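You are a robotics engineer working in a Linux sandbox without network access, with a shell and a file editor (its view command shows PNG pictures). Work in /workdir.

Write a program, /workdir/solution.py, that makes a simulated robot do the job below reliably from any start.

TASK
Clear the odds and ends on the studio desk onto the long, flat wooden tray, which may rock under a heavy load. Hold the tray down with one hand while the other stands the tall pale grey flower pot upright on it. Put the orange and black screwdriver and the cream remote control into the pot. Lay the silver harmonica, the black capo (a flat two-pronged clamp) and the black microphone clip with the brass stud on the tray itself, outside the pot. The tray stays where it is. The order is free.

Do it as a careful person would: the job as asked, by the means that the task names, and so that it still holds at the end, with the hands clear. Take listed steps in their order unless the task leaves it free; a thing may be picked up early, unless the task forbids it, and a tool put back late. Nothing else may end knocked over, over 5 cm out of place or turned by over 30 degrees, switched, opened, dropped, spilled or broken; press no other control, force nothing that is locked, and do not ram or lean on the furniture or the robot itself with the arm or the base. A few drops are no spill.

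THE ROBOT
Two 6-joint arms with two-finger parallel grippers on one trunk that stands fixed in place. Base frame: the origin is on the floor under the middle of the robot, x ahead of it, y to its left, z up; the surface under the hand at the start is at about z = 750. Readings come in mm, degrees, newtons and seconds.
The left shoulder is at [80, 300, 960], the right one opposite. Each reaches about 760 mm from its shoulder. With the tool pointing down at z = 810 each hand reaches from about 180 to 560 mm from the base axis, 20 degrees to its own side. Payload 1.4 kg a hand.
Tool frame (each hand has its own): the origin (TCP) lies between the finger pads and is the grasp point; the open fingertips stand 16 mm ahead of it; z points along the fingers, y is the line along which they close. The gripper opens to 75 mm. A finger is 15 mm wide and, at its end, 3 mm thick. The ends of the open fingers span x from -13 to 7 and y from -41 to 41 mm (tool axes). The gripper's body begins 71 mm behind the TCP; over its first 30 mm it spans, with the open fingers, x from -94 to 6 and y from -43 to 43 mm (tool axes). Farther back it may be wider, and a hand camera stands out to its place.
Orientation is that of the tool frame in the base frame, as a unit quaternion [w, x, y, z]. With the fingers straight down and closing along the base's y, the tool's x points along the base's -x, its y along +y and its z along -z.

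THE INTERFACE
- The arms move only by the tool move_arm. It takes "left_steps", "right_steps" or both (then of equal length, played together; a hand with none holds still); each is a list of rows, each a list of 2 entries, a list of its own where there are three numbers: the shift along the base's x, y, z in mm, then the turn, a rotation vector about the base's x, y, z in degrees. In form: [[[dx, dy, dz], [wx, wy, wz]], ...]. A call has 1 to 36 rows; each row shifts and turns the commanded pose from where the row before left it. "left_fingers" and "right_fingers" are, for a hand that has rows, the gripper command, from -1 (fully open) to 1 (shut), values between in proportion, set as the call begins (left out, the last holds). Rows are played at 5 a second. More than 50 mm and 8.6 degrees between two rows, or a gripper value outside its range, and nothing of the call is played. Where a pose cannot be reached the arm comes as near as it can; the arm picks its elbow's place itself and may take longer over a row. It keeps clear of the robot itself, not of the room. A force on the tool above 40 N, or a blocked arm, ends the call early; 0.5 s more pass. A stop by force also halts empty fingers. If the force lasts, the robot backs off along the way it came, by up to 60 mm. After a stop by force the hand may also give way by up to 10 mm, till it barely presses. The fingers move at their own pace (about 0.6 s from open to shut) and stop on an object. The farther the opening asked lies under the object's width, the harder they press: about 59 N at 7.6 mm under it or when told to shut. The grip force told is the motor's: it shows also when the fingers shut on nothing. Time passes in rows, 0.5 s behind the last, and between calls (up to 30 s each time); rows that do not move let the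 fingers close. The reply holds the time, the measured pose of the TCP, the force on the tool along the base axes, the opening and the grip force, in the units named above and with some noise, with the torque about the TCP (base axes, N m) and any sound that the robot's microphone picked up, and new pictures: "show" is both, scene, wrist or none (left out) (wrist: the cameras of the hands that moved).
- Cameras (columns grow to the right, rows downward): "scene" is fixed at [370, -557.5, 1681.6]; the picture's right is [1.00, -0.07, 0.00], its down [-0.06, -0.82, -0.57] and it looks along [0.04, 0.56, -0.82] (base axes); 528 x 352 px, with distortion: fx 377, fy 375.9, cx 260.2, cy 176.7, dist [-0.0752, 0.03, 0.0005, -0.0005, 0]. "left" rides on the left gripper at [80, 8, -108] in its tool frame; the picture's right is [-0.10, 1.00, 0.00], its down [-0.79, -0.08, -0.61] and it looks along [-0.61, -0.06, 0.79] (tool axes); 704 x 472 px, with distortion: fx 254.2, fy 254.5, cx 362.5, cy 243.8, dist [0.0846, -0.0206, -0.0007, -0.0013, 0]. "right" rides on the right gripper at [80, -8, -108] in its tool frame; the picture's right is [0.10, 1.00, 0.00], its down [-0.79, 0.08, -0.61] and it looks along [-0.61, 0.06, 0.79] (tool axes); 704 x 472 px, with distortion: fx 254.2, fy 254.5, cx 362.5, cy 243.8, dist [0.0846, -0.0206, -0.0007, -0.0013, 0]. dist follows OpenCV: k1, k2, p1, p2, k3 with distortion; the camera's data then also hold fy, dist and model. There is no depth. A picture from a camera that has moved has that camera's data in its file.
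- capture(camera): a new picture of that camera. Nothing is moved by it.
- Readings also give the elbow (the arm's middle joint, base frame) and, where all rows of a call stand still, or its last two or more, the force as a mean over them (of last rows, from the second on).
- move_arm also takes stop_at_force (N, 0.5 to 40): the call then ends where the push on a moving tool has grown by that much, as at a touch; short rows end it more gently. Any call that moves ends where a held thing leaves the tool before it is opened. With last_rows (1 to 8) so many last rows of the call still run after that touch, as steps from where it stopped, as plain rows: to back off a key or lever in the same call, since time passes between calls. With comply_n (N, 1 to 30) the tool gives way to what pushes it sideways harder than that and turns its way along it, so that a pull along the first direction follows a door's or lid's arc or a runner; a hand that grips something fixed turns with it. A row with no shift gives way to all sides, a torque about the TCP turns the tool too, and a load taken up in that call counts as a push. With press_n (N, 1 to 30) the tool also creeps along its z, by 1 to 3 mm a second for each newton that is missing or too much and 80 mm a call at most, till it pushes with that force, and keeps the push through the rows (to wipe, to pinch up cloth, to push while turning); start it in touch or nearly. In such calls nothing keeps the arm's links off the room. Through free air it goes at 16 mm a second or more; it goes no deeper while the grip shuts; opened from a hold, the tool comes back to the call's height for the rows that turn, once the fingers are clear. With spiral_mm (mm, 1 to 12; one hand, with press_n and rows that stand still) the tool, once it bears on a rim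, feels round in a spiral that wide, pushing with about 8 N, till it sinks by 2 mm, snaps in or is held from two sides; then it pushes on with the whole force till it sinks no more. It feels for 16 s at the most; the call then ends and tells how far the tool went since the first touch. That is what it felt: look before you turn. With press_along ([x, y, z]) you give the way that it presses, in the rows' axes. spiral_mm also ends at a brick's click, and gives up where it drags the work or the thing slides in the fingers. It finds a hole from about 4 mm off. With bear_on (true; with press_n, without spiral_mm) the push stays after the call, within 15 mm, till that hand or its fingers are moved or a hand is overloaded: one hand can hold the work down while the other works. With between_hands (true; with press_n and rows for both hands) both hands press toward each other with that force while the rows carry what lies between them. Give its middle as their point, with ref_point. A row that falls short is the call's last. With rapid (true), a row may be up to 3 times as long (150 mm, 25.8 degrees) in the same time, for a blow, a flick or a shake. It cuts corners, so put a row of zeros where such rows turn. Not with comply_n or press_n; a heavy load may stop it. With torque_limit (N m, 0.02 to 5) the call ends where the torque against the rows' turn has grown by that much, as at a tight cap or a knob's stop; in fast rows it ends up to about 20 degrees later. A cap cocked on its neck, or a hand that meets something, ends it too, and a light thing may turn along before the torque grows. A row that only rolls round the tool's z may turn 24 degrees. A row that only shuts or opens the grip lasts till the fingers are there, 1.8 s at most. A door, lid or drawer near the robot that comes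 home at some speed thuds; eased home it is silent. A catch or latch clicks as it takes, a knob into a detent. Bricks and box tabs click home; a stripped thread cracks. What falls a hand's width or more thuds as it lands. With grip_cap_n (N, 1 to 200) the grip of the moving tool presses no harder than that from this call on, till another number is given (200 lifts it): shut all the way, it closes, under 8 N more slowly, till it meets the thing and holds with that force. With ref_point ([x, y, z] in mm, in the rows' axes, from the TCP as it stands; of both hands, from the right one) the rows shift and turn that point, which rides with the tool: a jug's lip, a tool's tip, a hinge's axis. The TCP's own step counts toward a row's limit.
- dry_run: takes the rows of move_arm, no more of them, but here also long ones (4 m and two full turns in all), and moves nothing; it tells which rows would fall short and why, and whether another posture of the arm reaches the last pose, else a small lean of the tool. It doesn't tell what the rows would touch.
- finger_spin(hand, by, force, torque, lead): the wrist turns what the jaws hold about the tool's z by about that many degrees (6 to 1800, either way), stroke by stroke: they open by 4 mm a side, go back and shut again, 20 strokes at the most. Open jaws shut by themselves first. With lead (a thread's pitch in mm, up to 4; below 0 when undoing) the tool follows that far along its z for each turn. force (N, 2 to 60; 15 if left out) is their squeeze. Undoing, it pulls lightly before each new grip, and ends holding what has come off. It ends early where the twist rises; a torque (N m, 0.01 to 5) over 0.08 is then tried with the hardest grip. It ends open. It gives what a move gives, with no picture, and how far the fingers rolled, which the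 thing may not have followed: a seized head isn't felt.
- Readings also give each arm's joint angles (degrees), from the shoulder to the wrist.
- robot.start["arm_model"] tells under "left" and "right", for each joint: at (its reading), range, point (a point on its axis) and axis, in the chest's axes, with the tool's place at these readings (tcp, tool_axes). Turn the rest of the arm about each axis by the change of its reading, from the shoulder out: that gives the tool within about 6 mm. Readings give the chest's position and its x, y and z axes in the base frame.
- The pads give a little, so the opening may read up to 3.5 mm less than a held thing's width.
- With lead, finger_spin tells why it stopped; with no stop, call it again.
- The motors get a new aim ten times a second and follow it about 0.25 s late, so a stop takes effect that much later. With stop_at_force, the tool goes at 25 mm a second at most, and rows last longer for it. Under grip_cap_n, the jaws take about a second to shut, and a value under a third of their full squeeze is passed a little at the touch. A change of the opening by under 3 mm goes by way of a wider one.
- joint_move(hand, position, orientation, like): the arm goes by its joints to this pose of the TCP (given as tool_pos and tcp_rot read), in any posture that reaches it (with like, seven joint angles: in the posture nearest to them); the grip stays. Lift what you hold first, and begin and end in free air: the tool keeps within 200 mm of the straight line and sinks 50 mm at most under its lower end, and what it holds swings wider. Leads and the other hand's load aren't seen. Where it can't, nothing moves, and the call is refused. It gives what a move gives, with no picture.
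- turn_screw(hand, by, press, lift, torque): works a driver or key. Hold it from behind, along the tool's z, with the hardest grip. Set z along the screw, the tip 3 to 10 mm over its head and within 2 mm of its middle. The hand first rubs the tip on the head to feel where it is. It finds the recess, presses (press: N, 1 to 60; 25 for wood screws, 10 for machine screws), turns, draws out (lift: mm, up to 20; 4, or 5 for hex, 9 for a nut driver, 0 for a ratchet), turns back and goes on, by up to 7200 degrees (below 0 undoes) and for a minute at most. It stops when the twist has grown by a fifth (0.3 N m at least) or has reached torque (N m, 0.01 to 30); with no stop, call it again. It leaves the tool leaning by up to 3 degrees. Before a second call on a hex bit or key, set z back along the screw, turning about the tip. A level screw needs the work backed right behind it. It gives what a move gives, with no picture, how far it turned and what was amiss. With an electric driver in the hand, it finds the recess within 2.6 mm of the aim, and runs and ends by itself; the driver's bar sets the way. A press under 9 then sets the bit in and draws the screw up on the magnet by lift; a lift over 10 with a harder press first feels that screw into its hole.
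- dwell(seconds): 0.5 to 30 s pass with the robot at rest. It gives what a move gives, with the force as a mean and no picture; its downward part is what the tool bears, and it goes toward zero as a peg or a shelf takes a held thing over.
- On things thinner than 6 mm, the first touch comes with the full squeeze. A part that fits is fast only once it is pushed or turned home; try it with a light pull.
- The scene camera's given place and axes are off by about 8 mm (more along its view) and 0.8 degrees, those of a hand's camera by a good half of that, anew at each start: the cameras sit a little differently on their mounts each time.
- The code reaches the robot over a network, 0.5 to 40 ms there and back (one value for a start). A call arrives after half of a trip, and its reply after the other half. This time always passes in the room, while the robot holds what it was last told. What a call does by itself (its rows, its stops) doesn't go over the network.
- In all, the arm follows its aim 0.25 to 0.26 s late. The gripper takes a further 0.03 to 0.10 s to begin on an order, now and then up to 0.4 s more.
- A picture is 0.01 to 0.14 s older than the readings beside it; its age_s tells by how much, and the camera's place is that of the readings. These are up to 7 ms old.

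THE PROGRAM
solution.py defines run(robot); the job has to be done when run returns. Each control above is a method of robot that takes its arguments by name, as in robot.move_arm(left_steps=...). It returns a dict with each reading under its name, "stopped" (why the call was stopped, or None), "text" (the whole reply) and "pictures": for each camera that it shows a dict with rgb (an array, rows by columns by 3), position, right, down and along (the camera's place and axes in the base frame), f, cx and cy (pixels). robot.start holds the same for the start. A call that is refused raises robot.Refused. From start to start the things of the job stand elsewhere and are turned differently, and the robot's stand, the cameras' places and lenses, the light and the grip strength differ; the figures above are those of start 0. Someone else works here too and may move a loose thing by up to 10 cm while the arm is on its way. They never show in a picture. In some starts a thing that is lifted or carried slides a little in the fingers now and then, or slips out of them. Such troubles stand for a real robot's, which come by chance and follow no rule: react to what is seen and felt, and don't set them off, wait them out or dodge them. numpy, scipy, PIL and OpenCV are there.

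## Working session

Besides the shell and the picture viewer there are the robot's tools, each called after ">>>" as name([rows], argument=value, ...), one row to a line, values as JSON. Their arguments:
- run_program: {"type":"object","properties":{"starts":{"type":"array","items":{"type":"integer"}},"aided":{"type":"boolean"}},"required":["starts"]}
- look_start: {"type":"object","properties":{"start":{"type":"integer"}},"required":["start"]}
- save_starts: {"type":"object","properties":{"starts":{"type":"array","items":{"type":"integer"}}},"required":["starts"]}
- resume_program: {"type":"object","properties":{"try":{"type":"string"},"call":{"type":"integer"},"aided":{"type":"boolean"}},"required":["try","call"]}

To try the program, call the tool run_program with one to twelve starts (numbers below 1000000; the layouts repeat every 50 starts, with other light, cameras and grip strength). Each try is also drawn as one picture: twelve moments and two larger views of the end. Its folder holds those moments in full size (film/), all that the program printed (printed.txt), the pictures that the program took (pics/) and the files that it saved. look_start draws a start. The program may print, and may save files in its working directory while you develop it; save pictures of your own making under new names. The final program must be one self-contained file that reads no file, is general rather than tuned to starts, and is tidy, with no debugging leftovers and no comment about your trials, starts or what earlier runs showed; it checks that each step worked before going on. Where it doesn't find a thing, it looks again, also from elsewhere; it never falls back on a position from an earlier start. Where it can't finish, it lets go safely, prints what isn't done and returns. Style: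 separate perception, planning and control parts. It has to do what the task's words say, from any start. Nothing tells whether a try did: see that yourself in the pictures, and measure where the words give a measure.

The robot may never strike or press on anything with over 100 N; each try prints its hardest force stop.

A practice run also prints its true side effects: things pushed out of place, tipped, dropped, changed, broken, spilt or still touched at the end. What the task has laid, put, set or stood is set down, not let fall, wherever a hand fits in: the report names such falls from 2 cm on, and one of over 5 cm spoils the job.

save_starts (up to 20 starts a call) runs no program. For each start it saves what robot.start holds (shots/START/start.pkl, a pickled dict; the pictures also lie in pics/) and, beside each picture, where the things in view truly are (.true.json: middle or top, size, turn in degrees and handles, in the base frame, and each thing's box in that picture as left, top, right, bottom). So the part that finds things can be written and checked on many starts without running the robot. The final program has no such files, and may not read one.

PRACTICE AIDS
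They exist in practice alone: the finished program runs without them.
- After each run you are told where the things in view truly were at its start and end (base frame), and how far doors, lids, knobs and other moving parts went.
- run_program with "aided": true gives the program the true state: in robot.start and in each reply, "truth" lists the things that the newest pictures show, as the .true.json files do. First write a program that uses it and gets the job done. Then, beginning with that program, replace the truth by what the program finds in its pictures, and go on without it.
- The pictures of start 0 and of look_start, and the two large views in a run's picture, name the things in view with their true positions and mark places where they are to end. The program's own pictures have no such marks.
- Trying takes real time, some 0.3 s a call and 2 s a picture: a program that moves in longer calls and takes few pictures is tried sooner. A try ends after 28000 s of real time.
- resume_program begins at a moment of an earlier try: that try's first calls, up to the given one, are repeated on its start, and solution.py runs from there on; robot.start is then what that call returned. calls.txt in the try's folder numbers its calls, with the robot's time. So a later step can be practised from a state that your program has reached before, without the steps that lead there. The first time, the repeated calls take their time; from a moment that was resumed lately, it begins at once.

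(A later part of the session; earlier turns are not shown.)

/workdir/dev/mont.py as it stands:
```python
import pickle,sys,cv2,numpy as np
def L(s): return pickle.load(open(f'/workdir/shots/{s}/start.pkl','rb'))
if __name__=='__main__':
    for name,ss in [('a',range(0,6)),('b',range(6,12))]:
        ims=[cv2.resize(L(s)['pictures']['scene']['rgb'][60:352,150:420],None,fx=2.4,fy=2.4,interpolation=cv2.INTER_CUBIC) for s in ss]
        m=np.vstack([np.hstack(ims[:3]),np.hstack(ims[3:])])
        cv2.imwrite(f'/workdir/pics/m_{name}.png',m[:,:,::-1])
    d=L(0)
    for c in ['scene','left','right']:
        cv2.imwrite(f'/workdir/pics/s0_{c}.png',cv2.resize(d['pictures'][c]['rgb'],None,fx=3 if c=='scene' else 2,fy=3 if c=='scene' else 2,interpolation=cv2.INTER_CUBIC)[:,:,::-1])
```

View /workdir/pics/s0_scene.png

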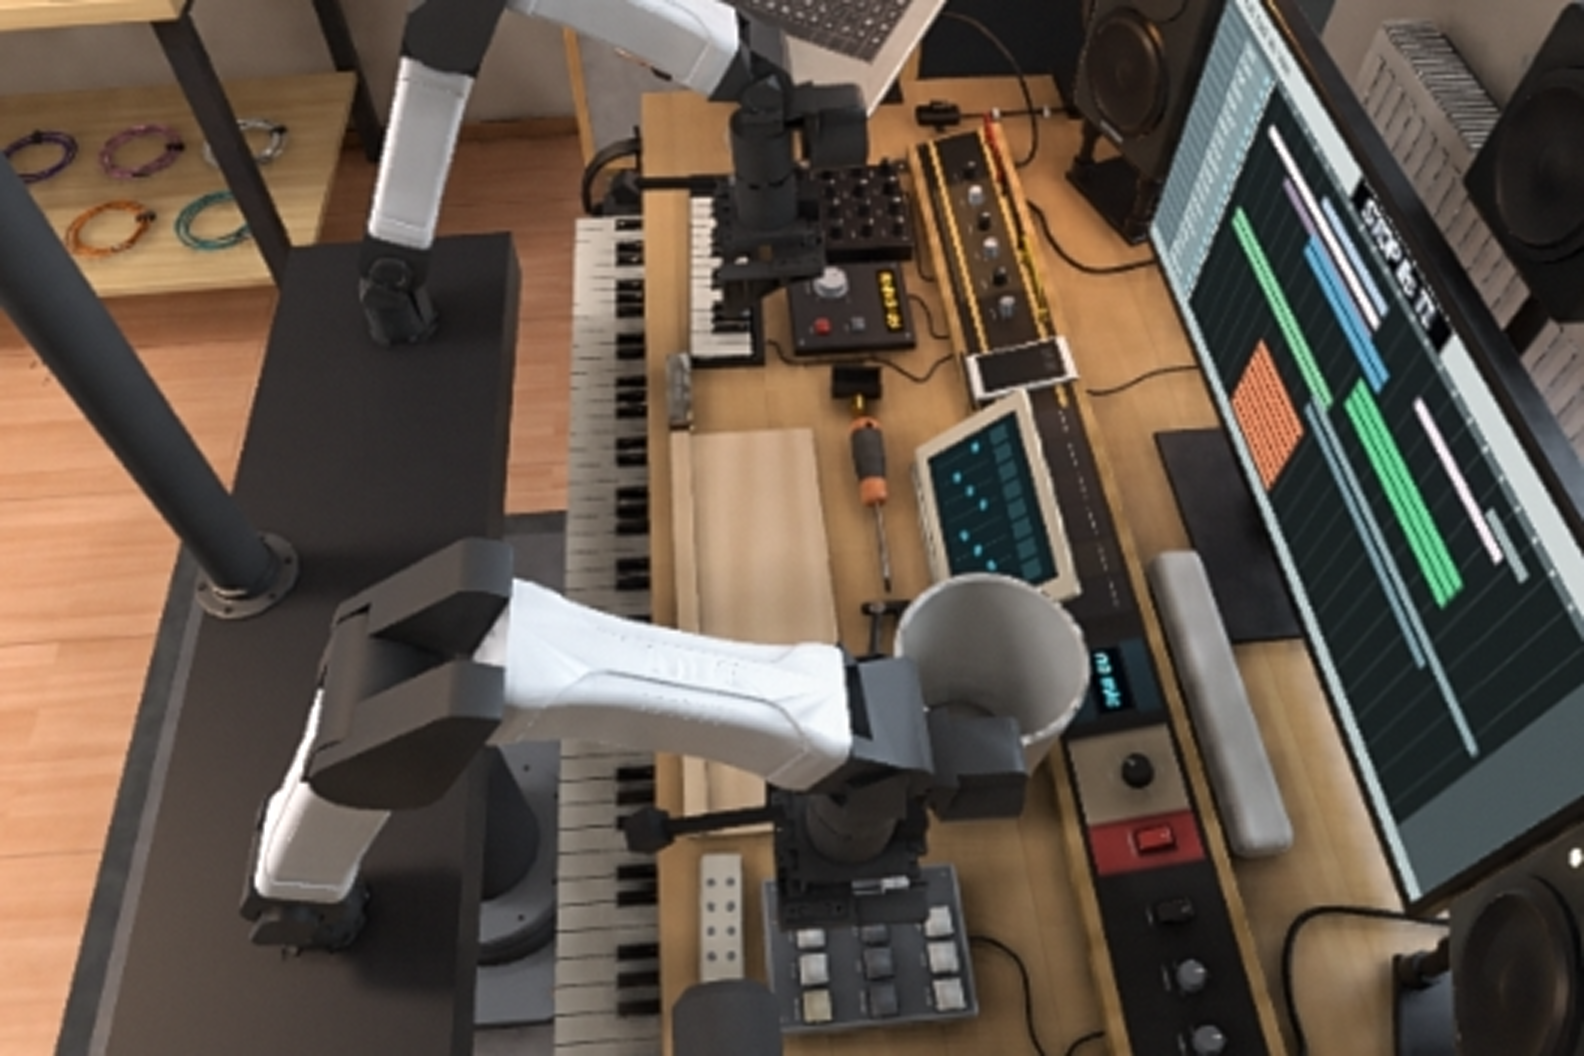

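View /workdir/pics/m_a.png

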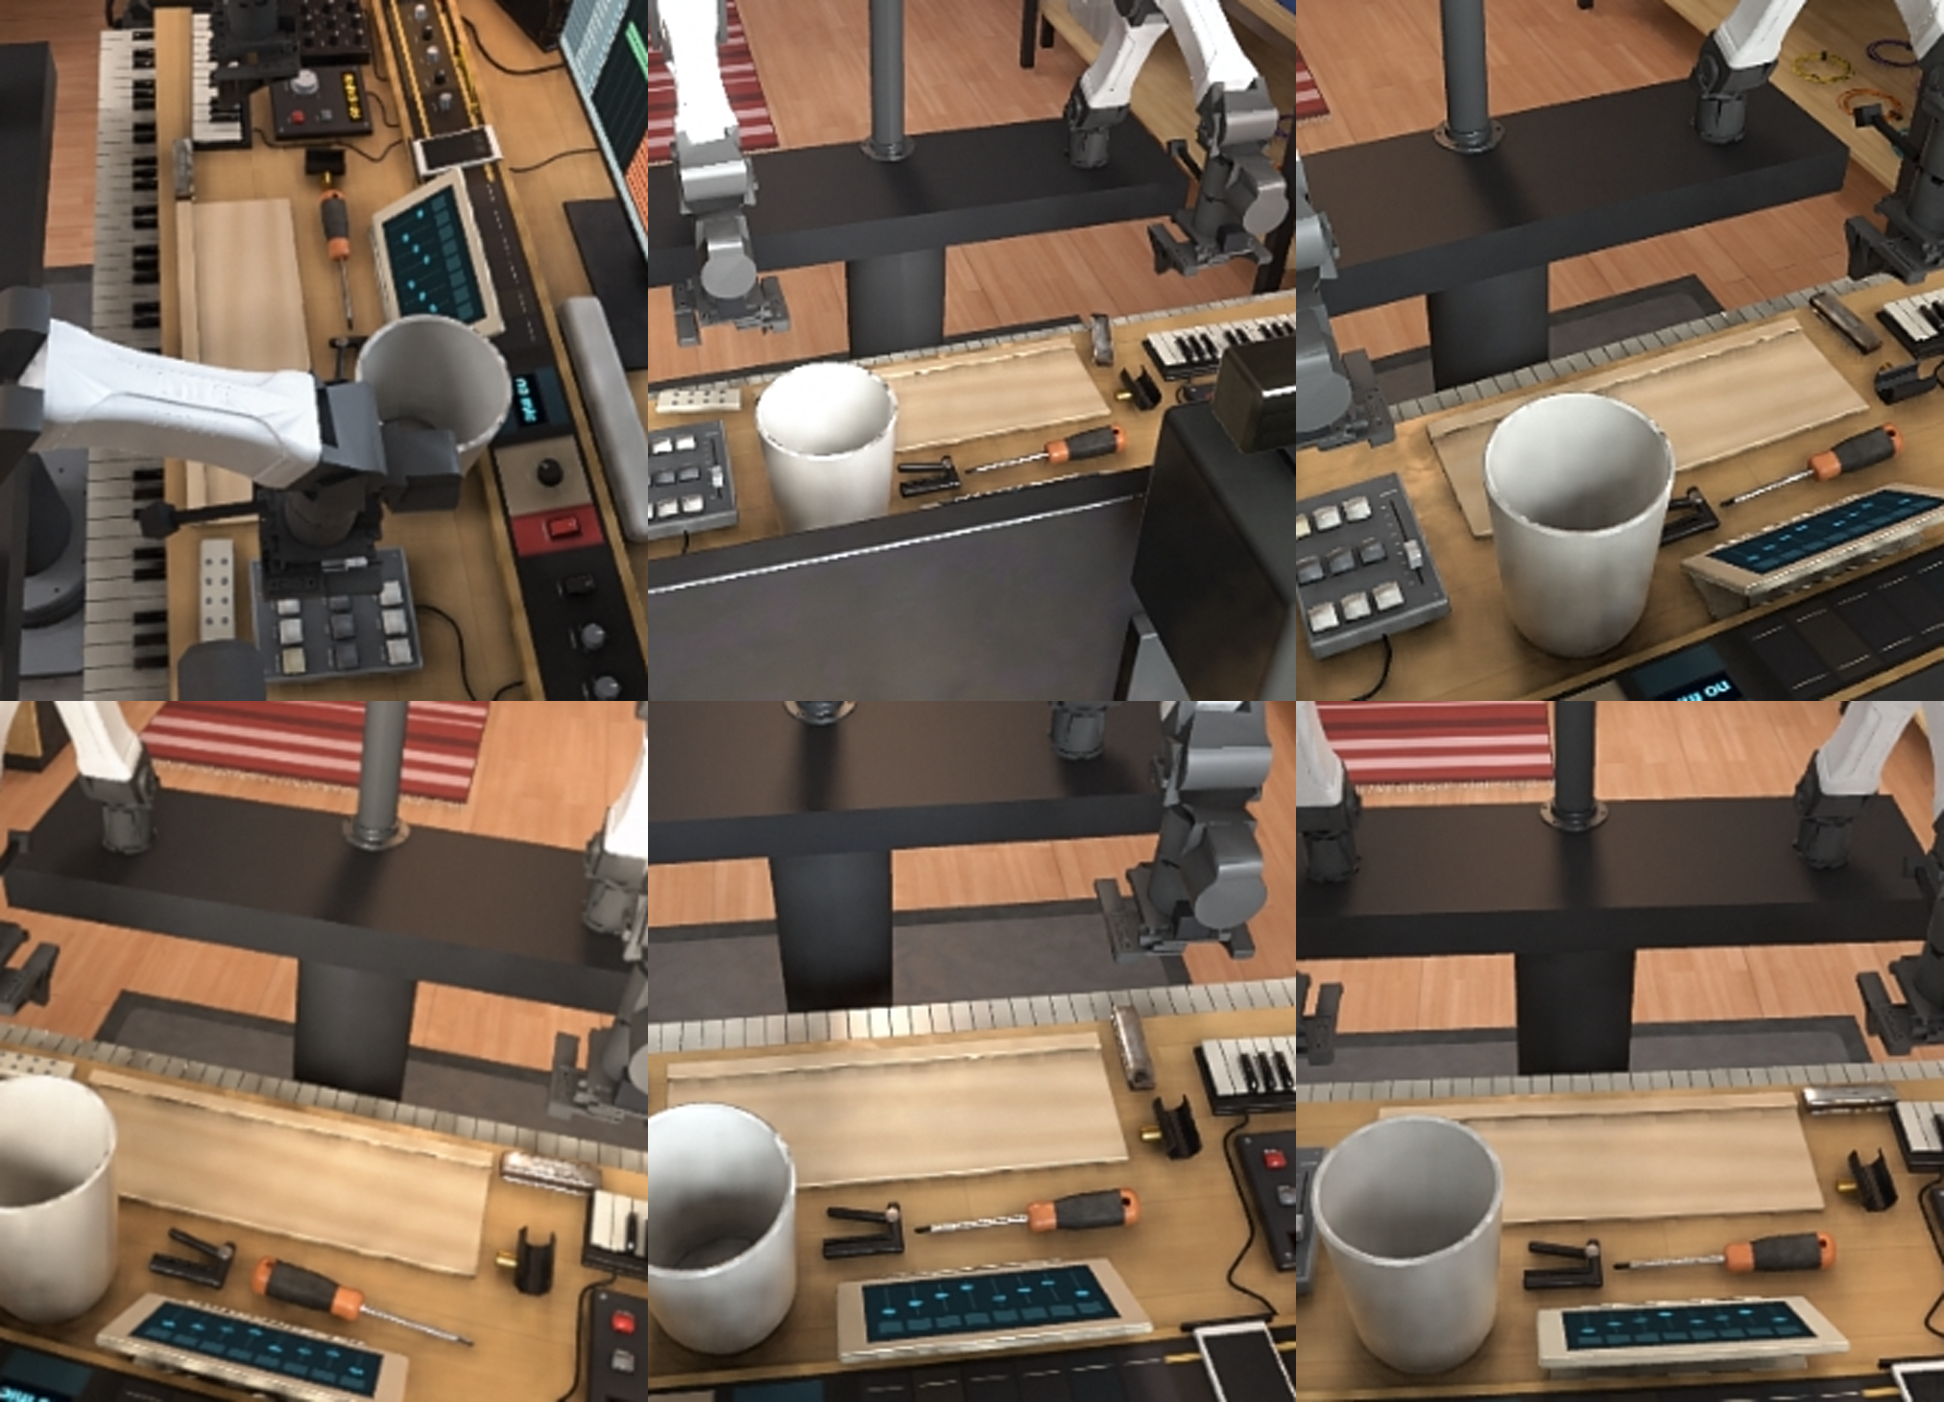

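View /workdir/pics/s0_left.png

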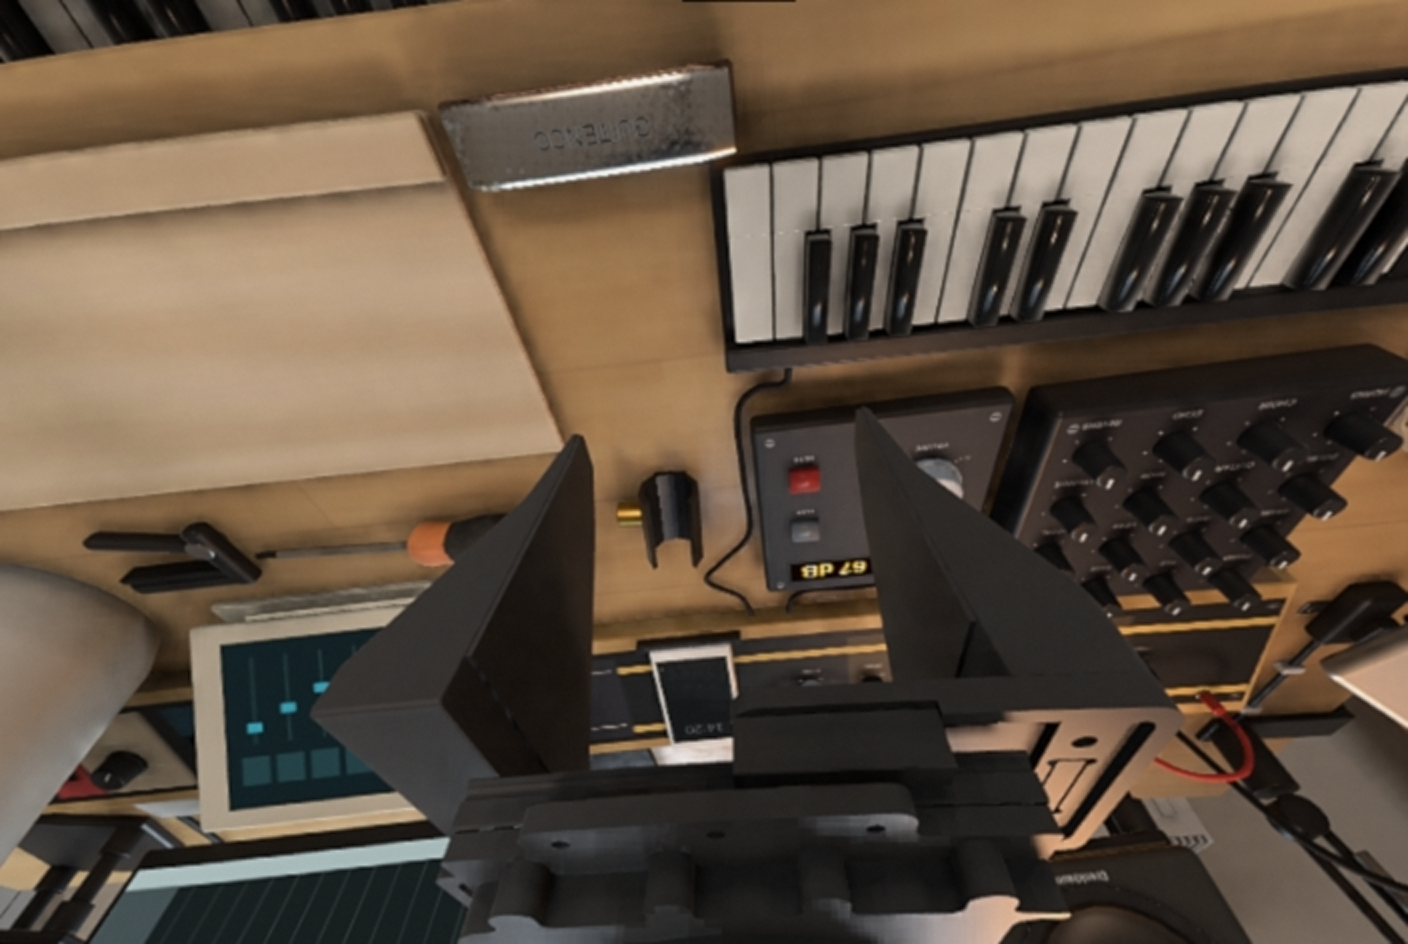

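View /workdir/pics/s0_right.png

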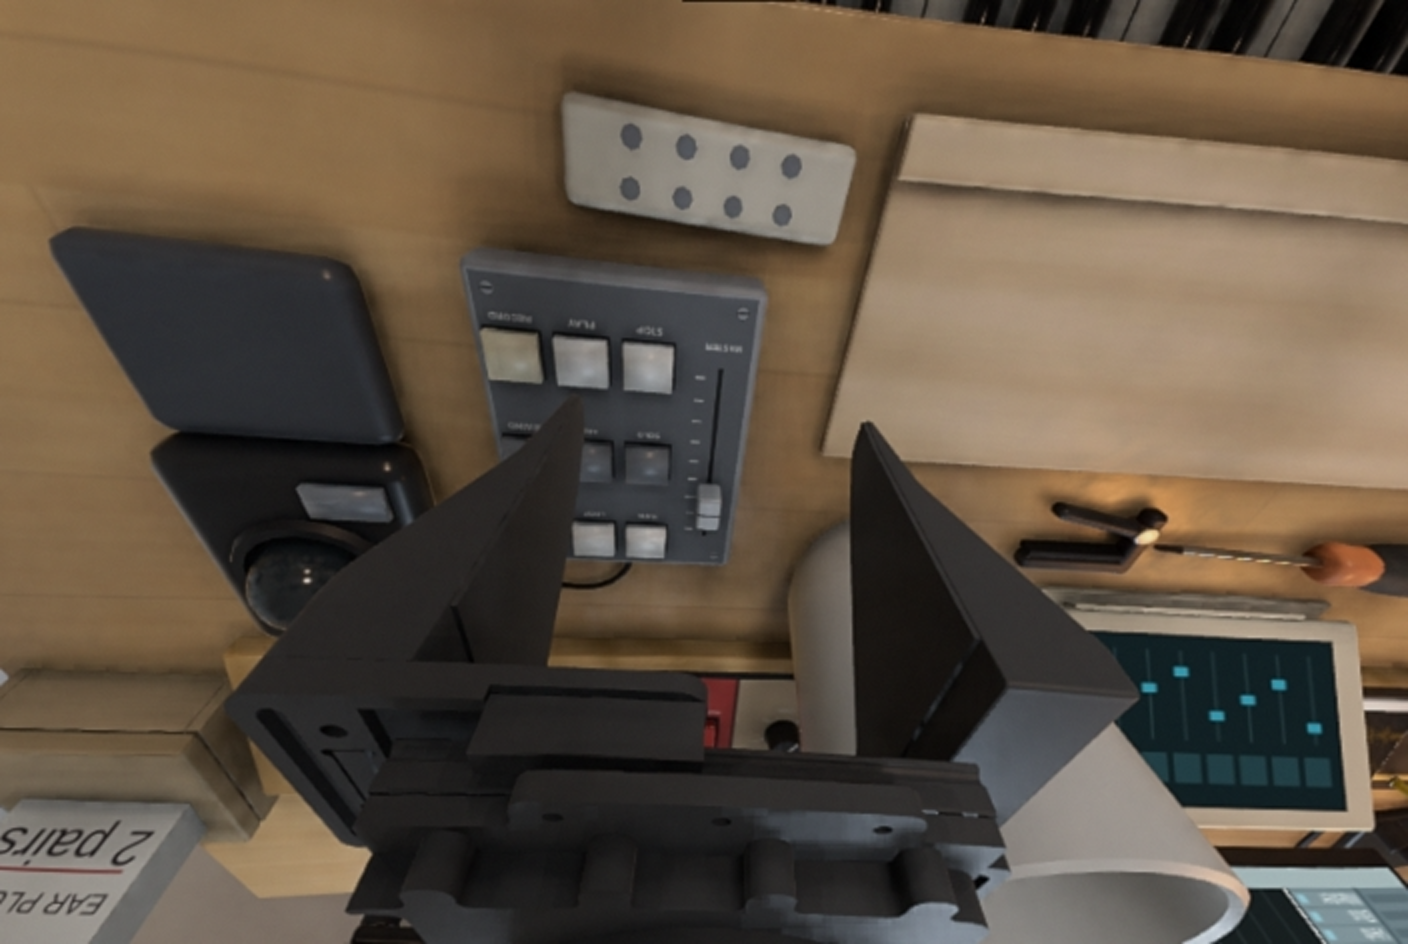

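```bash
cd /workdir; cat > dev/m2.py <<'E'
from mont import *
ims=[]
for s in range(50):
    d=L(s);p=d['pictures']['scene']
    if s<14: print(s,p['position'],p['along'],p['f'],p['rgb'].shape,d['pictures']['left']['f'],d['pictures']['left']['rgb'].shape,d['pictures']['left']['dist'],d['left_tool_pos'],d['right_tool_pos'],d['chest position'])
    im=cv2.resize(p['rgb'],(390,260),interpolation=cv2.INTER_AREA).copy()
    cv2.putText(im,str(s),(5,25),0,.8,(255,255,0),2);ims.append(im)
m=np.vstack([np.hstack(ims[i*5:i*5+5]) for i in range(1,7)])
cv2.imwrite('/workdir/pics/m_a.png',m[:,:,::-1])
E
cd dev; python3 m2.py
```

```text
0 [ 370.  -557.5 1681.6] [ 0.0404  0.5643 -0.8246] 377.0 (352, 528, 3) 254.2 (472, 704, 3) [ 0.0846 -0.0206 -0.0007 -0.0013  0.    ] [396.3, 303.0, 887.8] [398.2, -297.6, 884.2] [0.1, 0.2, 960.1]
1 [1417.6 -341.3 1697.5] [-0.7787  0.2075 -0.5921] 441.5 (352, 528, 3) 254.2 (472, 704, 3) [ 0.0846 -0.0206 -0.0007 -0.0013  0.    ] [398.2, 302.6, 885.4] [397.3, -299.8, 884.6] [0.1, 0.1, 960.0]
2 [1061.7 -345.7 1536.9] [-0.7292  0.296  -0.617 ] 441.5 (352, 528, 3) 254.2 (472, 704, 3) [ 0.0846 -0.0206 -0.0007 -0.0013  0.    ] [398.6, 303.3, 885.8] [398.6, -303.0, 884.5] [0.0, 0.1, 960.2]
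3 [1090.3  150.1 1557.2] [-0.7313 -0.1998 -0.6521] 427.9 (352, 528, 3) 254.2 (472, 704, 3) [ 0.0846 -0.0206 -0.0007 -0.0013  0.    ] [396.6, 298.0, 885.1] [397.4, -300.5, 884.5] [-0.1, -0.0, 960.0]
4 [1077.6  -15.6 1622.3] [-0.6558  0.0644 -0.7522] 440.6 (352, 528, 3) 254.2 (472, 704, 3) [ 0.0846 -0.0206 -0.0007 -0.0013  0.    ] [397.6, 301.0, 885.6] [398.1, -301.0, 884.4] [0.0, 0.2, 960.2]
5 [1145.9  -75.3 1574.9] [-0.7594  0.0279 -0.65  ] 441.5 (352, 528, 3) 254.2 (472, 704, 3) [ 0.0846 -0.0206 -0.0007 -0.0013  0.    ] [399.3, 301.1, 884.9] [397.0, -303.3, 884.6] [-0.1, -0.2, 959.9]
6 [1195.1 -212.8 1426.9] [-0.8408  0.1544 -0.5188] 437.3 (352, 528, 3) 254.2 (472, 704, 3) [ 0.0846 -0.0206 -0.0007 -0.0013  0.    ] [398.6, 297.7, 885.4] [398.8, -298.7, 884.3] [0.1, -0.1, 960.0]
7 [1075.3 -374.8 1554. ] [-0.6621  0.3292 -0.6733] 436.8 (352, 528, 3) 254.2 (472, 704, 3) [ 0.0846 -0.0206 -0.0007 -0.0013  0.    ] [397.1, 298.2, 884.4] [397.1, -297.5, 884.4] [-0.0, -0.0, 960.0]
8 [ 922.6 -308.2 1723.6] [-0.4504  0.2513 -0.8567] 441.5 (352, 528, 3) 254.2 (472, 704, 3) [ 0.0846 -0.0206 -0.0007 -0.0013  0.    ] [393.2, 300.4, 892.8] [396.9, -300.8, 884.0] [0.0, -0.2, 960.0]
9 [1003.3   94.1 1615.9] [-0.6939 -0.1261 -0.709 ] 441.5 (352, 528, 3) 254.2 (472, 704, 3) [ 0.0846 -0.0206 -0.0007 -0.0013  0.    ] [397.9, 303.4, 886.1] [397.5, -299.4, 884.7] [0.1, 0.0, 959.8]
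10 [1051.3 -400.  1530.7] [-0.658   0.3816 -0.6492] 441.5 (352, 528, 3) 254.2 (472, 704, 3) [ 0.0846 -0.0206 -0.0007 -0.0013  0.    ] [393.4, 299.2, 890.0] [399.7, -297.7, 884.4] [0.0, 0.1, 959.9]
11 [1196.9  -61.7 1537. ] [-0.7793  0.0348 -0.6257] 441.5 (352, 528, 3) 254.2 (472, 704, 3) [ 0.0846 -0.0206 -0.0007 -0.0013  0.    ] [398.4, 297.8, 885.9] [397.8, -303.2, 884.4] [-0.2, 0.2, 960.0]
12 [1095.5  -33.3 1688.3] [-0.6464 -0.0124 -0.7629] 441.5 (352, 528, 3) 254.2 (472, 704, 3) [ 0.0846 -0.0206 -0.0007 -0.0013  0.    ] [397.3, 298.5, 886.0] [398.2, -300.4, 884.5] [-0.1, 0.2, 959.9]
13 [1107.1  -41.9 1627.1] [-0.716  -0.0433 -0.6967] 441.5 (352, 528, 3) 254.2 (472, 704, 3) [ 0.0846 -0.0206 -0.0007 -0.0013  0.    ] [399.0, 299.5, 885.0] [396.8, -297.4, 884.3] [0.0, -0.1, 960.3]
```

View /workdir/pics/m_a.png

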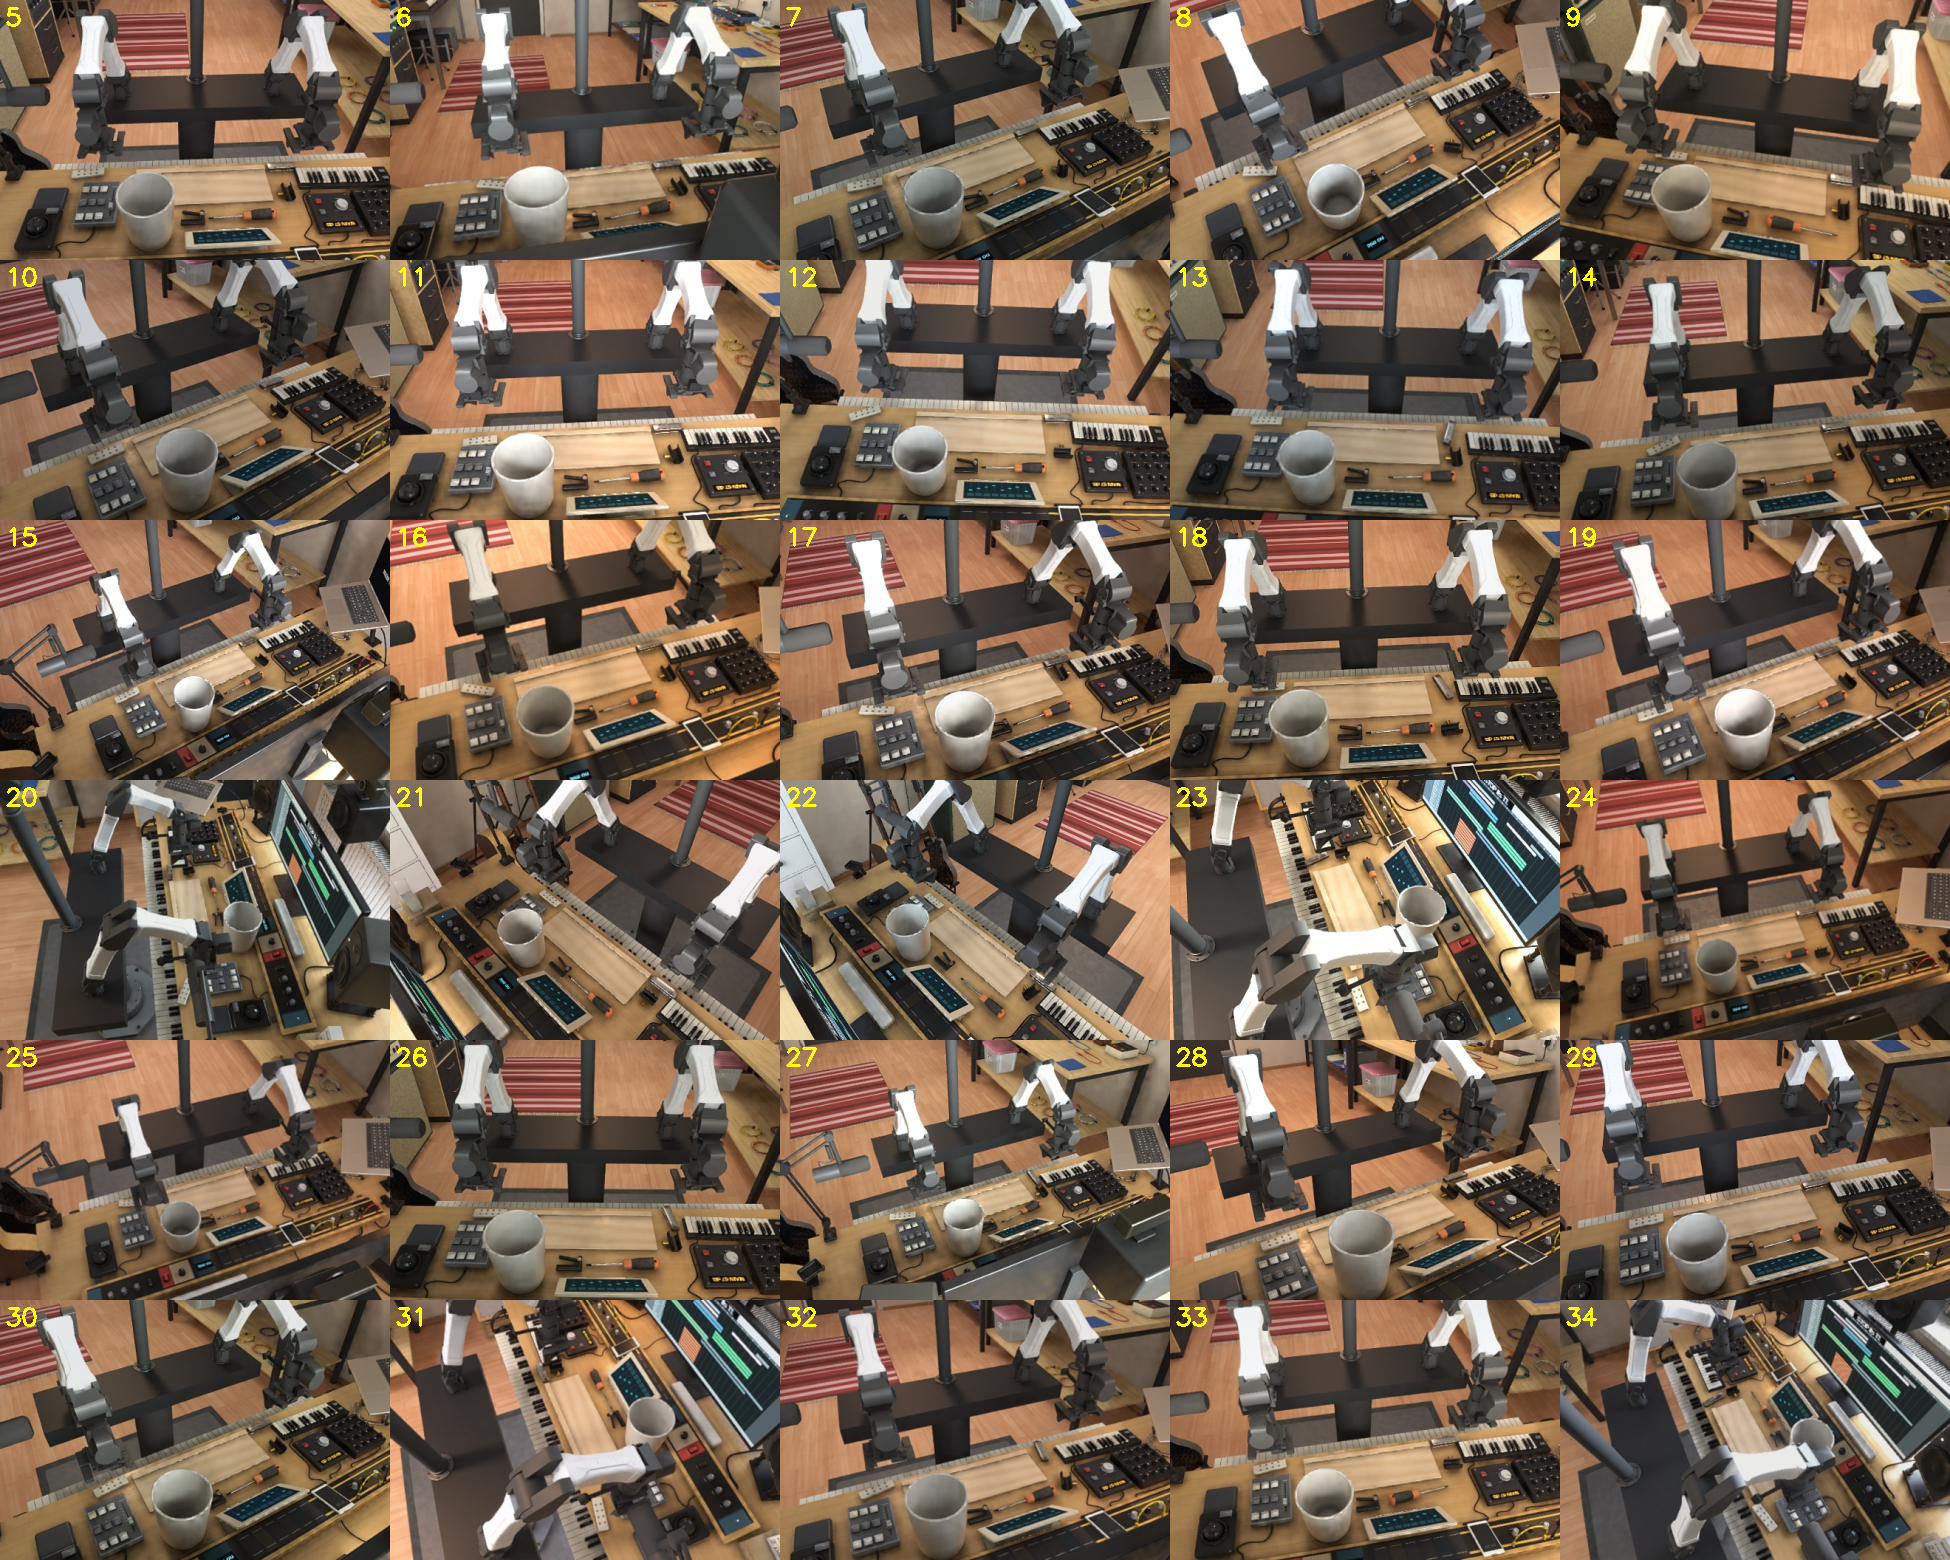

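```bash
cd /workdir/dev; cat > common.py <<'E'
import pickle,json,cv2,numpy as np
from scipy.spatial.transform import Rotation as Rot
from scipy.optimize import least_squares
np.set_printoptions(precision=1,suppress=True,linewidth=170)
def L(s): return pickle.load(open(f'/workdir/shots/{s}/start.pkl','rb'))
def T(s,c): return {t['name']:t for t in json.load(open(f'/workdir/shots/{s}/pics/000_{c}.true.json'))['things']}
def camR(p): return np.array([p['right'],p['down'],p['along']]).T
def proj(p,R,t,X):
    Y=(np.asarray(X,float)-t)@R
    x=Y[...,0]/Y[...,2];y=Y[...,1]/Y[...,2];k1,k2,p1,p2,_=p['dist'];r=x*x+y*y
    d=1+k1*r+k2*r*r
    return np.stack([p['cx']+p['f']*(x*d+2*p1*x*y+p2*(r+2*x*x)),p['cy']+p['fy']*(y*d+p1*(r+2*y*y)+2*p2*x*y)],-1)
def corners(t):
    s=np.array(t['size'])/2;R=Rot.from_euler('z',t['yaw'],degrees=True).as_matrix()
    return np.array([[a,b,c] for a in(-1,1) for b in(-1,1) for c in(-1,1)])*s@R.T+t['centre']
def qR(q): return Rot.from_quat([q[1],q[2],q[3],q[0]]).as_matrix()
E
cat > e1.py <<'E'
from common import *
for s in range(6):
  d=L(s)
  for c in ['left','right']:
    p=d['pictures'][c];th=T(s,c)
    for n,t in th.items():
        if 'size' in t:
            u=proj(p,camR(p),p['position'],corners(t)); 
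            if s<2: print(s,c,n,t['box'],u.min(0),u.max(0))
        elif s<2: print(s,c,n,t['box'],proj(p,camR(p),p['position'],t['centre']))
E
python3 e1.py
```

```text
0 left capo [41, 261, 132, 297] [ 35.2 259. ] [136.1 300.5]
0 left keyboard tray [-11, 49, 283, 256] [-127.9   66.4] [288.4 266.7]
0 left flower pot [-11, 280, 81, 448] [-123.  265.] [233.2 501.6]
0 left cross screwdriver [127, 256, 254, 284] [104.1 253.9] [297.4 305.2]Traceback (most recent call last):
  File "/workdir/dev/e1.py", line 9, in <module>
    if s<2: print(s,c,n,t['box'],u.min(0),u.max(0))
                        ~^^^^^^^
KeyError: 'box'
```

```bash
cd /workdir/dev; cat > kin.py <<'E'
from common import *
def rot(axis,deg): return Rot.from_rotvec(np.asarray(axis,float)/np.linalg.norm(axis)*np.radians(deg)).as_matrix()
class Kin:
    def __init__(s,start,side):
        m=start['arm_model'][side];idx=[0,1,3,4,5,6];s.idx=idx
        s.at=np.array(m['at'])[idx];s.rng=np.array(m['range'])[idx]
        s.pt=np.array(m['point'])[idx]+start['chest position'];s.ax=np.array(m['axis'])[idx]
        s.tcp=np.array(m['tcp'])+start['chest position'];s.R=np.array(m['tool_axes']).T
    def fk(s,q,full=False):
        R=np.eye(3);t=np.zeros(3);P=[];A=[]
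        for i in range(6):
            P.append(R@s.pt[i]+t);A.append(R@s.ax[i])
            r=rot(s.ax[i],q[i]-s.at[i]);t=t+R@(s.pt[i]-r@s.pt[i]);R=R@r
        if full: return R@s.tcp+t,R@s.R,np.array(P),np.array(A)
        return R@s.tcp+t,R@s.R
if __name__=='__main__':
  for st in (0,8):
    d=L(st)
    for side in ('left','right'):
        k=Kin(d,side)
        p,R,P,A=k.fk([0,0,0,0,90,0],True)
        print(side,p,'\n',R,'\n',P,'\n',A)
E
python3 kin.py
```

```text
left [  64.1  300.2 1709.4] 
 [[ 1.  0. -0.]
 [-0.  1. -0.]
 [ 0.  0.  1.]] 
 [[  60.1  300.2  919.2]
 [  80.1  300.2  960.1]
 [  80.1  300.2 1224.1]
 [  20.   300.2 1469.1]
 [ -19.5  300.2 1543.1]
 [  20.   300.2 1578.4]] 
 [[ 0.  0. -1.]
 [ 0.  1.  0.]
 [ 0.  1.  0.]
 [ 0.  1.  0.]
 [-1.  0. -0.]
 [ 0.  0. -1.]]
right [  64.  -299.8 1709.3] 
 [[ 1.  0. -0.]
 [-0.  1.  0.]
 [ 0. -0.  1.]] 
 [[  60.1 -299.8  919.2]
 [  80.1 -299.8  960.1]
 [  80.1 -299.8 1224. ]
 [  20.  -299.8 1469. ]
 [ -19.5 -299.8 1543.1]
 [  19.9 -299.8 1578.3]] 
 [[ 0.  0.  1.]
 [ 0.  1.  0.]
 [ 0.  1. -0.]
 [ 0.  1. -0.]
 [ 1. -0.  0.]
 [-0.  0.  1.]]
left [  64.   299.8 1709.4] 
 [[ 1.  0. -0.]
 [-0.  1.  0.]
 [ 0.  0.  1.]] 
 [[  60.   299.8  919.1]
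 [  80.   299.8  960. ]
 [  80.   299.8 1224. ]
 [  20.   299.8 1469.1]
 [ -19.5  299.9 1543.1]
 [  19.9  299.8 1578.4]] 
 [[ 0.  0. -1.]
 [ 0.  1.  0.]
 [ 0.  1. -0.]
 [ 0.  1. -0.]
 [-1.  0. -0.]
 [ 0. -0. -1.]]
right [  64.  -300.2 1709.3] 
 [[ 1. -0. -0.]
 [ 0.  1. -0.]
 [-0.  0.  1.]] 
 [[  60.  -300.2  919.1]
 [  80.  -300.2  960. ]
 [  80.  -300.2 1224. ]
 [  20.  -300.2 1468.9]
 [ -19.5 -300.2 1543. ]
 [  20.  -300.3 1578.2]] 
 [[ 0.  0.  1.]
 [-0.  1.  0.]
 [-0.  1. -0.]
 [-0.  1. -0.]
 [ 1.  0.  0.]
 [-0. -0.  1.]]
```

```bash
cd /workdir; cat > dev/harness.py <<'E'
import numpy as np, pickle
from scipy.spatial.transform import Rotation as Rot
np.set_printoptions(precision=1,suppress=True,linewidth=170)
def qR(q): return Rot.from_quat([q[1],q[2],q[3],q[0]]).as_matrix()
def rv(v): return Rot.from_rotvec(np.radians(v)).as_matrix()
def vr(R): return np.degrees(Rot.from_matrix(R).as_rotvec())
DOWN=np.diag([-1.,1,-1])
def ori(yaw=0,pitch=0,side=0,az=None):
    return rv([0,0,yaw])@rv([0,-pitch,0])@rv([side,0,0])@DOWN
class H:
    def __init__(s,robot):
        s.r=robot;s.log=[('start',robot.start)];s.last=robot.start
        s.cmd={h:[np.array(robot.start[h+'_tool_pos'],float),qR(robot.start[h+'_tcp_rot'])] for h in('left','right')}
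    def pose(s,h): return np.array(s.last[h+'_tool_pos']),qR(s.last[h+'_tcp_rot'])
    def go(s,tag='',step=30,still=1,**kw):
        tg={h:kw.pop(h) for h in('left','right') if h in kw}
        n=1
        for h,(p,R) in tg.items():
            n=max(n,int(np.ceil(np.linalg.norm(p-s.cmd[h][0])/step)),int(np.ceil(np.linalg.norm(vr(R@s.cmd[h][1].T))/7)))
        for h,(p,R) in tg.items():
            kw[h+'_steps']=[[((p-s.cmd[h][0])/n).tolist(),(vr(R@s.cmd[h][1].T)/n).tolist()]]*n+[[[0,0,0],[0,0,0]]]*still
            s.cmd[h]=[np.array(p,float),R]
        r=s.r.move_arm(**kw);s.last=r;s.log.append((tag,r))
        for h in tg:
            p,R=s.pose(h);print(tag,h,'t',r['time_s'],'err',p-s.cmd[h][0],vr(R@s.cmd[h][1].T),'F',r[h+'_ft_force'],'q',r[h+'_joint angles'],'w',r[h+'_width'],r['stopped'])
        return r
    def cap(s,c,tag=''):
        r=s.r.capture(camera=c);s.log.append((tag,r));return r
    def save(s): pickle.dump(s.log,open('log.pkl','wb'))
E
cat dev/harness.py > solution.py; cat >> solution.py <<'E'
def run(robot):
    h=H(robot);A=np.array
    try:
        for i in range(3): r=h.go('zero',left=h.cmd['left'],right=h.cmd['right'])
        print(r['text']);print(r.keys())
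        h.go('a',left=(A([380,300,960.]),ori(0,-5)),right=(A([380,-300,960.]),ori(0,-5)),show='both')
        h.go('b',left=(A([380,160,960.]),ori(-20,-5)),right=(A([380,-160,980.]),ori(20,-5)),show='both')
        h.go('c',left=(A([380,130,900.]),ori(-70,0)),right=(A([380,-250,900.]),ori(20,0)),show='both')
        h.go('d',left=(A([450,100,860.]),ori(-90,0)),right=(A([380,-350,840.]),ori(70,0)),show='both')
        h.go('e',left=(A([500,100,860.]),ori(-20,20)),right=(A([380,-350,840.]),ori(-70,0)),show='both')
        h.go('f',left=(A([500,250,860.]),ori(60,0)),right=(A([380,-350,840.]),ori(0,0)),show='both')
        h.go('g',left=(A([500,250,830.]),ori(0,0)),right=(A([420,-100,840.]),ori(20,0)),show='both')
        h.go('h',left=(A([500,250,830.]),ori(0,0)),right=(A([420,-100,840.]),ori(20,0)),left_fingers=1,right_fingers=1,still=4,show='wrist')
        h.go('i',left=(A([400,300,890.]),ori(0,0)),right=(A([400,-300,890.]),ori(0,0)),left_fingers=0,right_fingers=0,show='wrist')
        r=h.cap('left');print(r['text'],r.keys())
    finally: h.save()
E
```

```text
(no output)
```

>>> run_program(starts=[5], aided=true)

```text
start 5: the program ran to its end; ended at 26 s after 13 calls; force stops 0; side effects: none; picture: runs/004_start5/film.png
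truly, at the start (base frame, mm): capo middle [574.0, -48.0, 756.0], turned -90.0 degrees; keyboard tray middle [450.0, -10.0, 757.0], turned -90.0 degrees; flower pot middle [620.0, -170.0, 843.0], turned -90.0 degrees; cross screwdriver middle [580.0, 100.0, 765.0], turned -90.0 degrees; remote control middle [378.0, -395.0, 755.0], turned 6.0 degrees; harmonica middle [385.0, 269.0, 760.0], turned -90.0 degrees; microphone clip middle [500.0, 252.0, 765.0], turned -90.0 degrees; fifth c mini keyboard key middle [431.0, 320.0, 767.0], turned to -0.0 degrees (shut 0.0, open 3.0); fourth b mini keyboard key middle [429.0, 338.0, 767.0], turned to -0.0 degrees (shut 0.0, open 3.0); stop key middle [471.0, -323.0, 779.0], slid to -0.0 (shut 0.0, open 3.0); fourth a sharp mini keyboard key middle [448.0, 347.0, 773.0], turned to -0.0 degrees (shut 0.0, open 3.0); fourth a mini keyboard key middle [426.0, 357.0, 767.0], turned to -0.0 degrees (shut 0.0, open 3.0); play key middle [471.0, -351.0, 779.0], slid to -0.0 (shut 0.0, open 3.0); fourth g sharp mini keyboard key middle [449.0, 365.0, 773.0], turned to -0.0 degrees (shut 0.0, open 3.0); fourth g mini keyboard key middle [426.0, 375.0, 767.0], turned to -0.0 degrees (shut 0.0, open 3.0); fourth f sharp mini keyboard key middle [450.0, 383.0, 773.0], turned to -0.0 degrees (shut 0.0, open 3.0)
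truly, at the end (base frame, mm): capo middle [574.0, -48.0, 756.0], turned -90.0 degrees; keyboard tray middle [450.0, -10.0, 757.0], turned -90.0 degrees; flower pot middle [620.0, -170.0, 843.0], turned -90.0 degrees; cross screwdriver middle [580.0, 100.0, 765.0], turned -90.0 degrees; remote control middle [378.0, -395.0, 755.0], turned 6.0 degrees; harmonica middle [385.0, 269.0, 760.0], turned -90.0 degrees; microphone clip middle [500.0, 252.0, 765.0], turned -90.0 degrees; fifth c mini keyboard key middle [431.0, 320.0, 767.0], turned to -0.0 degrees (shut 0.0, open 3.0); stop key middle [471.0, -323.0, 779.0], slid to -0.0 (shut 0.0, open 3.0); fourth b mini keyboard key middle [429.0, 338.0, 767.0], turned to -0.0 degrees (shut 0.0, open 3.0); fourth a sharp mini keyboard key middle [448.0, 347.0, 773.0], turned to -0.0 degrees (shut 0.0, open 3.0); play key middle [471.0, -351.0, 779.0], slid to -0.0 (shut 0.0, open 3.0); fourth a mini keyboard key middle [426.0, 357.0, 767.0], turned to -0.0 degrees (shut 0.0, open 3.0); fourth g sharp mini keyboard key middle [449.0, 365.0, 773.0], turned to -0.0 degrees (shut 0.0, open 3.0); fourth g mini keyboard key middle [426.0, 375.0, 767.0], turned to -0.0 degrees (shut 0.0, open 3.0); record key middle [471.0, -379.0, 779.0], slid to -0.0 (shut 0.0, open 3.0)
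truly, parts that move: fifth c mini keyboard key turns from 0 (shut) to 3 (open) degrees: -0 at the start, -0 to -0 on the way, -0 at the end; fourth b mini keyboard key turns from 0 (shut) to 3 (open) degrees: -0 at the start, -0 to -0 on the way, -0 at the end; stop key slides from 0 (shut) to 3 (open) mm: -0 at the start, -0 to -0 on the way, -0 at the end; fourth a sharp mini keyboard key turns from 0 (shut) to 3 (open) degrees: -0 at the start, -0 to -0 on the way, -0 at the end; fourth a mini keyboard key turns from 0 (shut) to 3 (open) degrees: -0 at the start, -0 to -0 on the way, -0 at the end; play key slides from 0 (shut) to 3 (open) mm: -0 at the start, -0 to -0 on the way, -0 at the end; fourth g sharp mini keyboard key turns from 0 (shut) to 3 (open) degrees: -0 at the start, -0 to -0 on the way, -0 at the end; fourth g mini keyboard key turns from 0 (shut) to 3 (open) degrees: -0 at the start, -0 to -0 on the way, -0 at the end
"left joints allow a turn about the tool's z of", "right joints allow a turn about the tool's z of", 'chest position', 'chest axes', 'truth', 'pictures'])
a left t 4.1 err [-0.9 -0.1 -4.7] [-0.1  0.7  0. ] F [-0.1, 0.6, -1.0] q [-0.1, 25.7, 0.0, 79.8, 80.2, 89.9, 0.0] w 75.0 None
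a right t 4.1 err [-0.9 -1.  -5.9] [-0.2  0.8  0.1] F [-0.4, -0.6, -2.2] q [0.0, 25.9, 0.0, 79.8, 80.2, 90.3, -0.1] w 75.1 None
b left t 5.9 err [-1.   1.   2.1] [-0.3 -0.6  0.1] F [-5.4, 3.2, -2.4] q [23.0, 31.5, 0.0, 69.2, 83.6, 89.7, 3.0] w 75.0 None
b right t 5.9 err [-2.2 -2.2 -1.1] [ 0.2 -0.7  0.2] F [-5.2, -2.6, -2.6] q [23.0, 31.4, 0.0, 65.5, 87.3, 89.8, 2.7] w 75.1 None
c left t 8.3 err [-0.8  0.3 -4. ] [0.3 0.6 0.6] F [5.7, -3.1, 0.3] q [32.2, 30.0, 0.0, 85.8, 64.9, 89.9, -37.2] w 75.0 None
c right t 8.3 err [-0.9  1.1 -2.5] [-0.3  0.4  0.2] F [1.6, 0.9, 0.0] q [10.5, 23.4, 0.0, 95.3, 61.9, 90.2, -9.7] w 75.1 None
d left t 10.7 err [ 0.  -1.1  3.1] [-0.4 -0.2  0.4] F [-5.4, 3.8, -0.5] q [32.1, 46.0, 0.0, 66.9, 66.6, 89.9, -57.6] w 75.0 None
d right t 10.7 err [ 0.1  2.1 -2.9] [-0.3  0.4  0. ] F [6.4, 0.0, -0.5] q [-1.0, 22.1, 0.0, 112.0, 46.3, 90.2, -71.1] w 75.1 None
e left t 15.6 err [-2.  -3.  -5.8] [ 0.2  0.8 -0.8] F [4.6, -1.6, -0.8] q [24.9, 42.9, 0.0, 74.1, 43.8, 91.3, 3.9] w 75.0 None
e right t 15.6 err [ 0.9  7.6 -3.2] [-0.1  0.5  1.6] F [5.1, 2.9, -0.9] q [-13.8, 24.4, 0.0, 108.6, 47.5, 90.2, 54.6] w 75.1 None
f left t 18.8 err [ 1.1 -2.1  2.4] [ 0.5 -0.8 -0.7] F [-6.7, -0.6, -1.2] q [1.9, 46.5, 0.0, 66.0, 66.7, 90.5, 61.2] w 75.0 None
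f right t 18.8 err [-1.4  0.   0.3] [-0.1 -0.1 -0.7] F [-2.8, 0.0, 0.5] q [-7.9, 27.2, 0.0, 103.4, 49.3, 90.1, -7.2] w 75.1 None
g left t 21.4 err [1.4 1.  4.8] [ 0.  -0.5  0.3] F [-6.5, 1.6, -0.3] q [5.7, 54.9, 0.0, 57.1, 67.4, 90.1, 6.1] w 75.0 None
g right t 21.4 err [-0.7 -0.5  0.8] [ 0.2 -0.2 -0.2] F [-6.1, -3.0, -0.3] q [28.1, 45.7, 0.0, 72.5, 61.5, 90.0, 8.3] w 75.1 None
h left t 23.3 err [1.6 0.5 4.9] [ 0.  -0.6  0.3] F [-3.7, 0.2, 1.0] q [5.8, 54.9, 0.0, 57.1, 67.4, 90.1, 6.1] w 0.0 None
h right t 23.3 err [0.9 0.4 0.2] [ 0.3 -0.3 -0.1] F [0.7, -0.6, 0.4] q [28.1, 46.0, 0.0, 72.1, 61.4, 89.9, 8.3] w 0.0 None
i left t 25.5 err [-1.  -3.1 -3. ] [ 0.2  0.7 -0.1] F [4.5, -0.8, 0.8] q [0.6, 27.7, 0.0, 91.5, 61.5, 90.2, 0.4] w 37.8 None
i right t 25.5 err [ 1.5  1.8 -4.8] [-0.1  0.2 -0.5] F [4.7, 0.0, -0.1] q [0.3, 27.9, 0.0, 91.5, 60.8, 90.1, 0.6] w 38.0 None
taken dict_keys(['stopped', 'text', 'taken', 'truth', 'pictures'])
```

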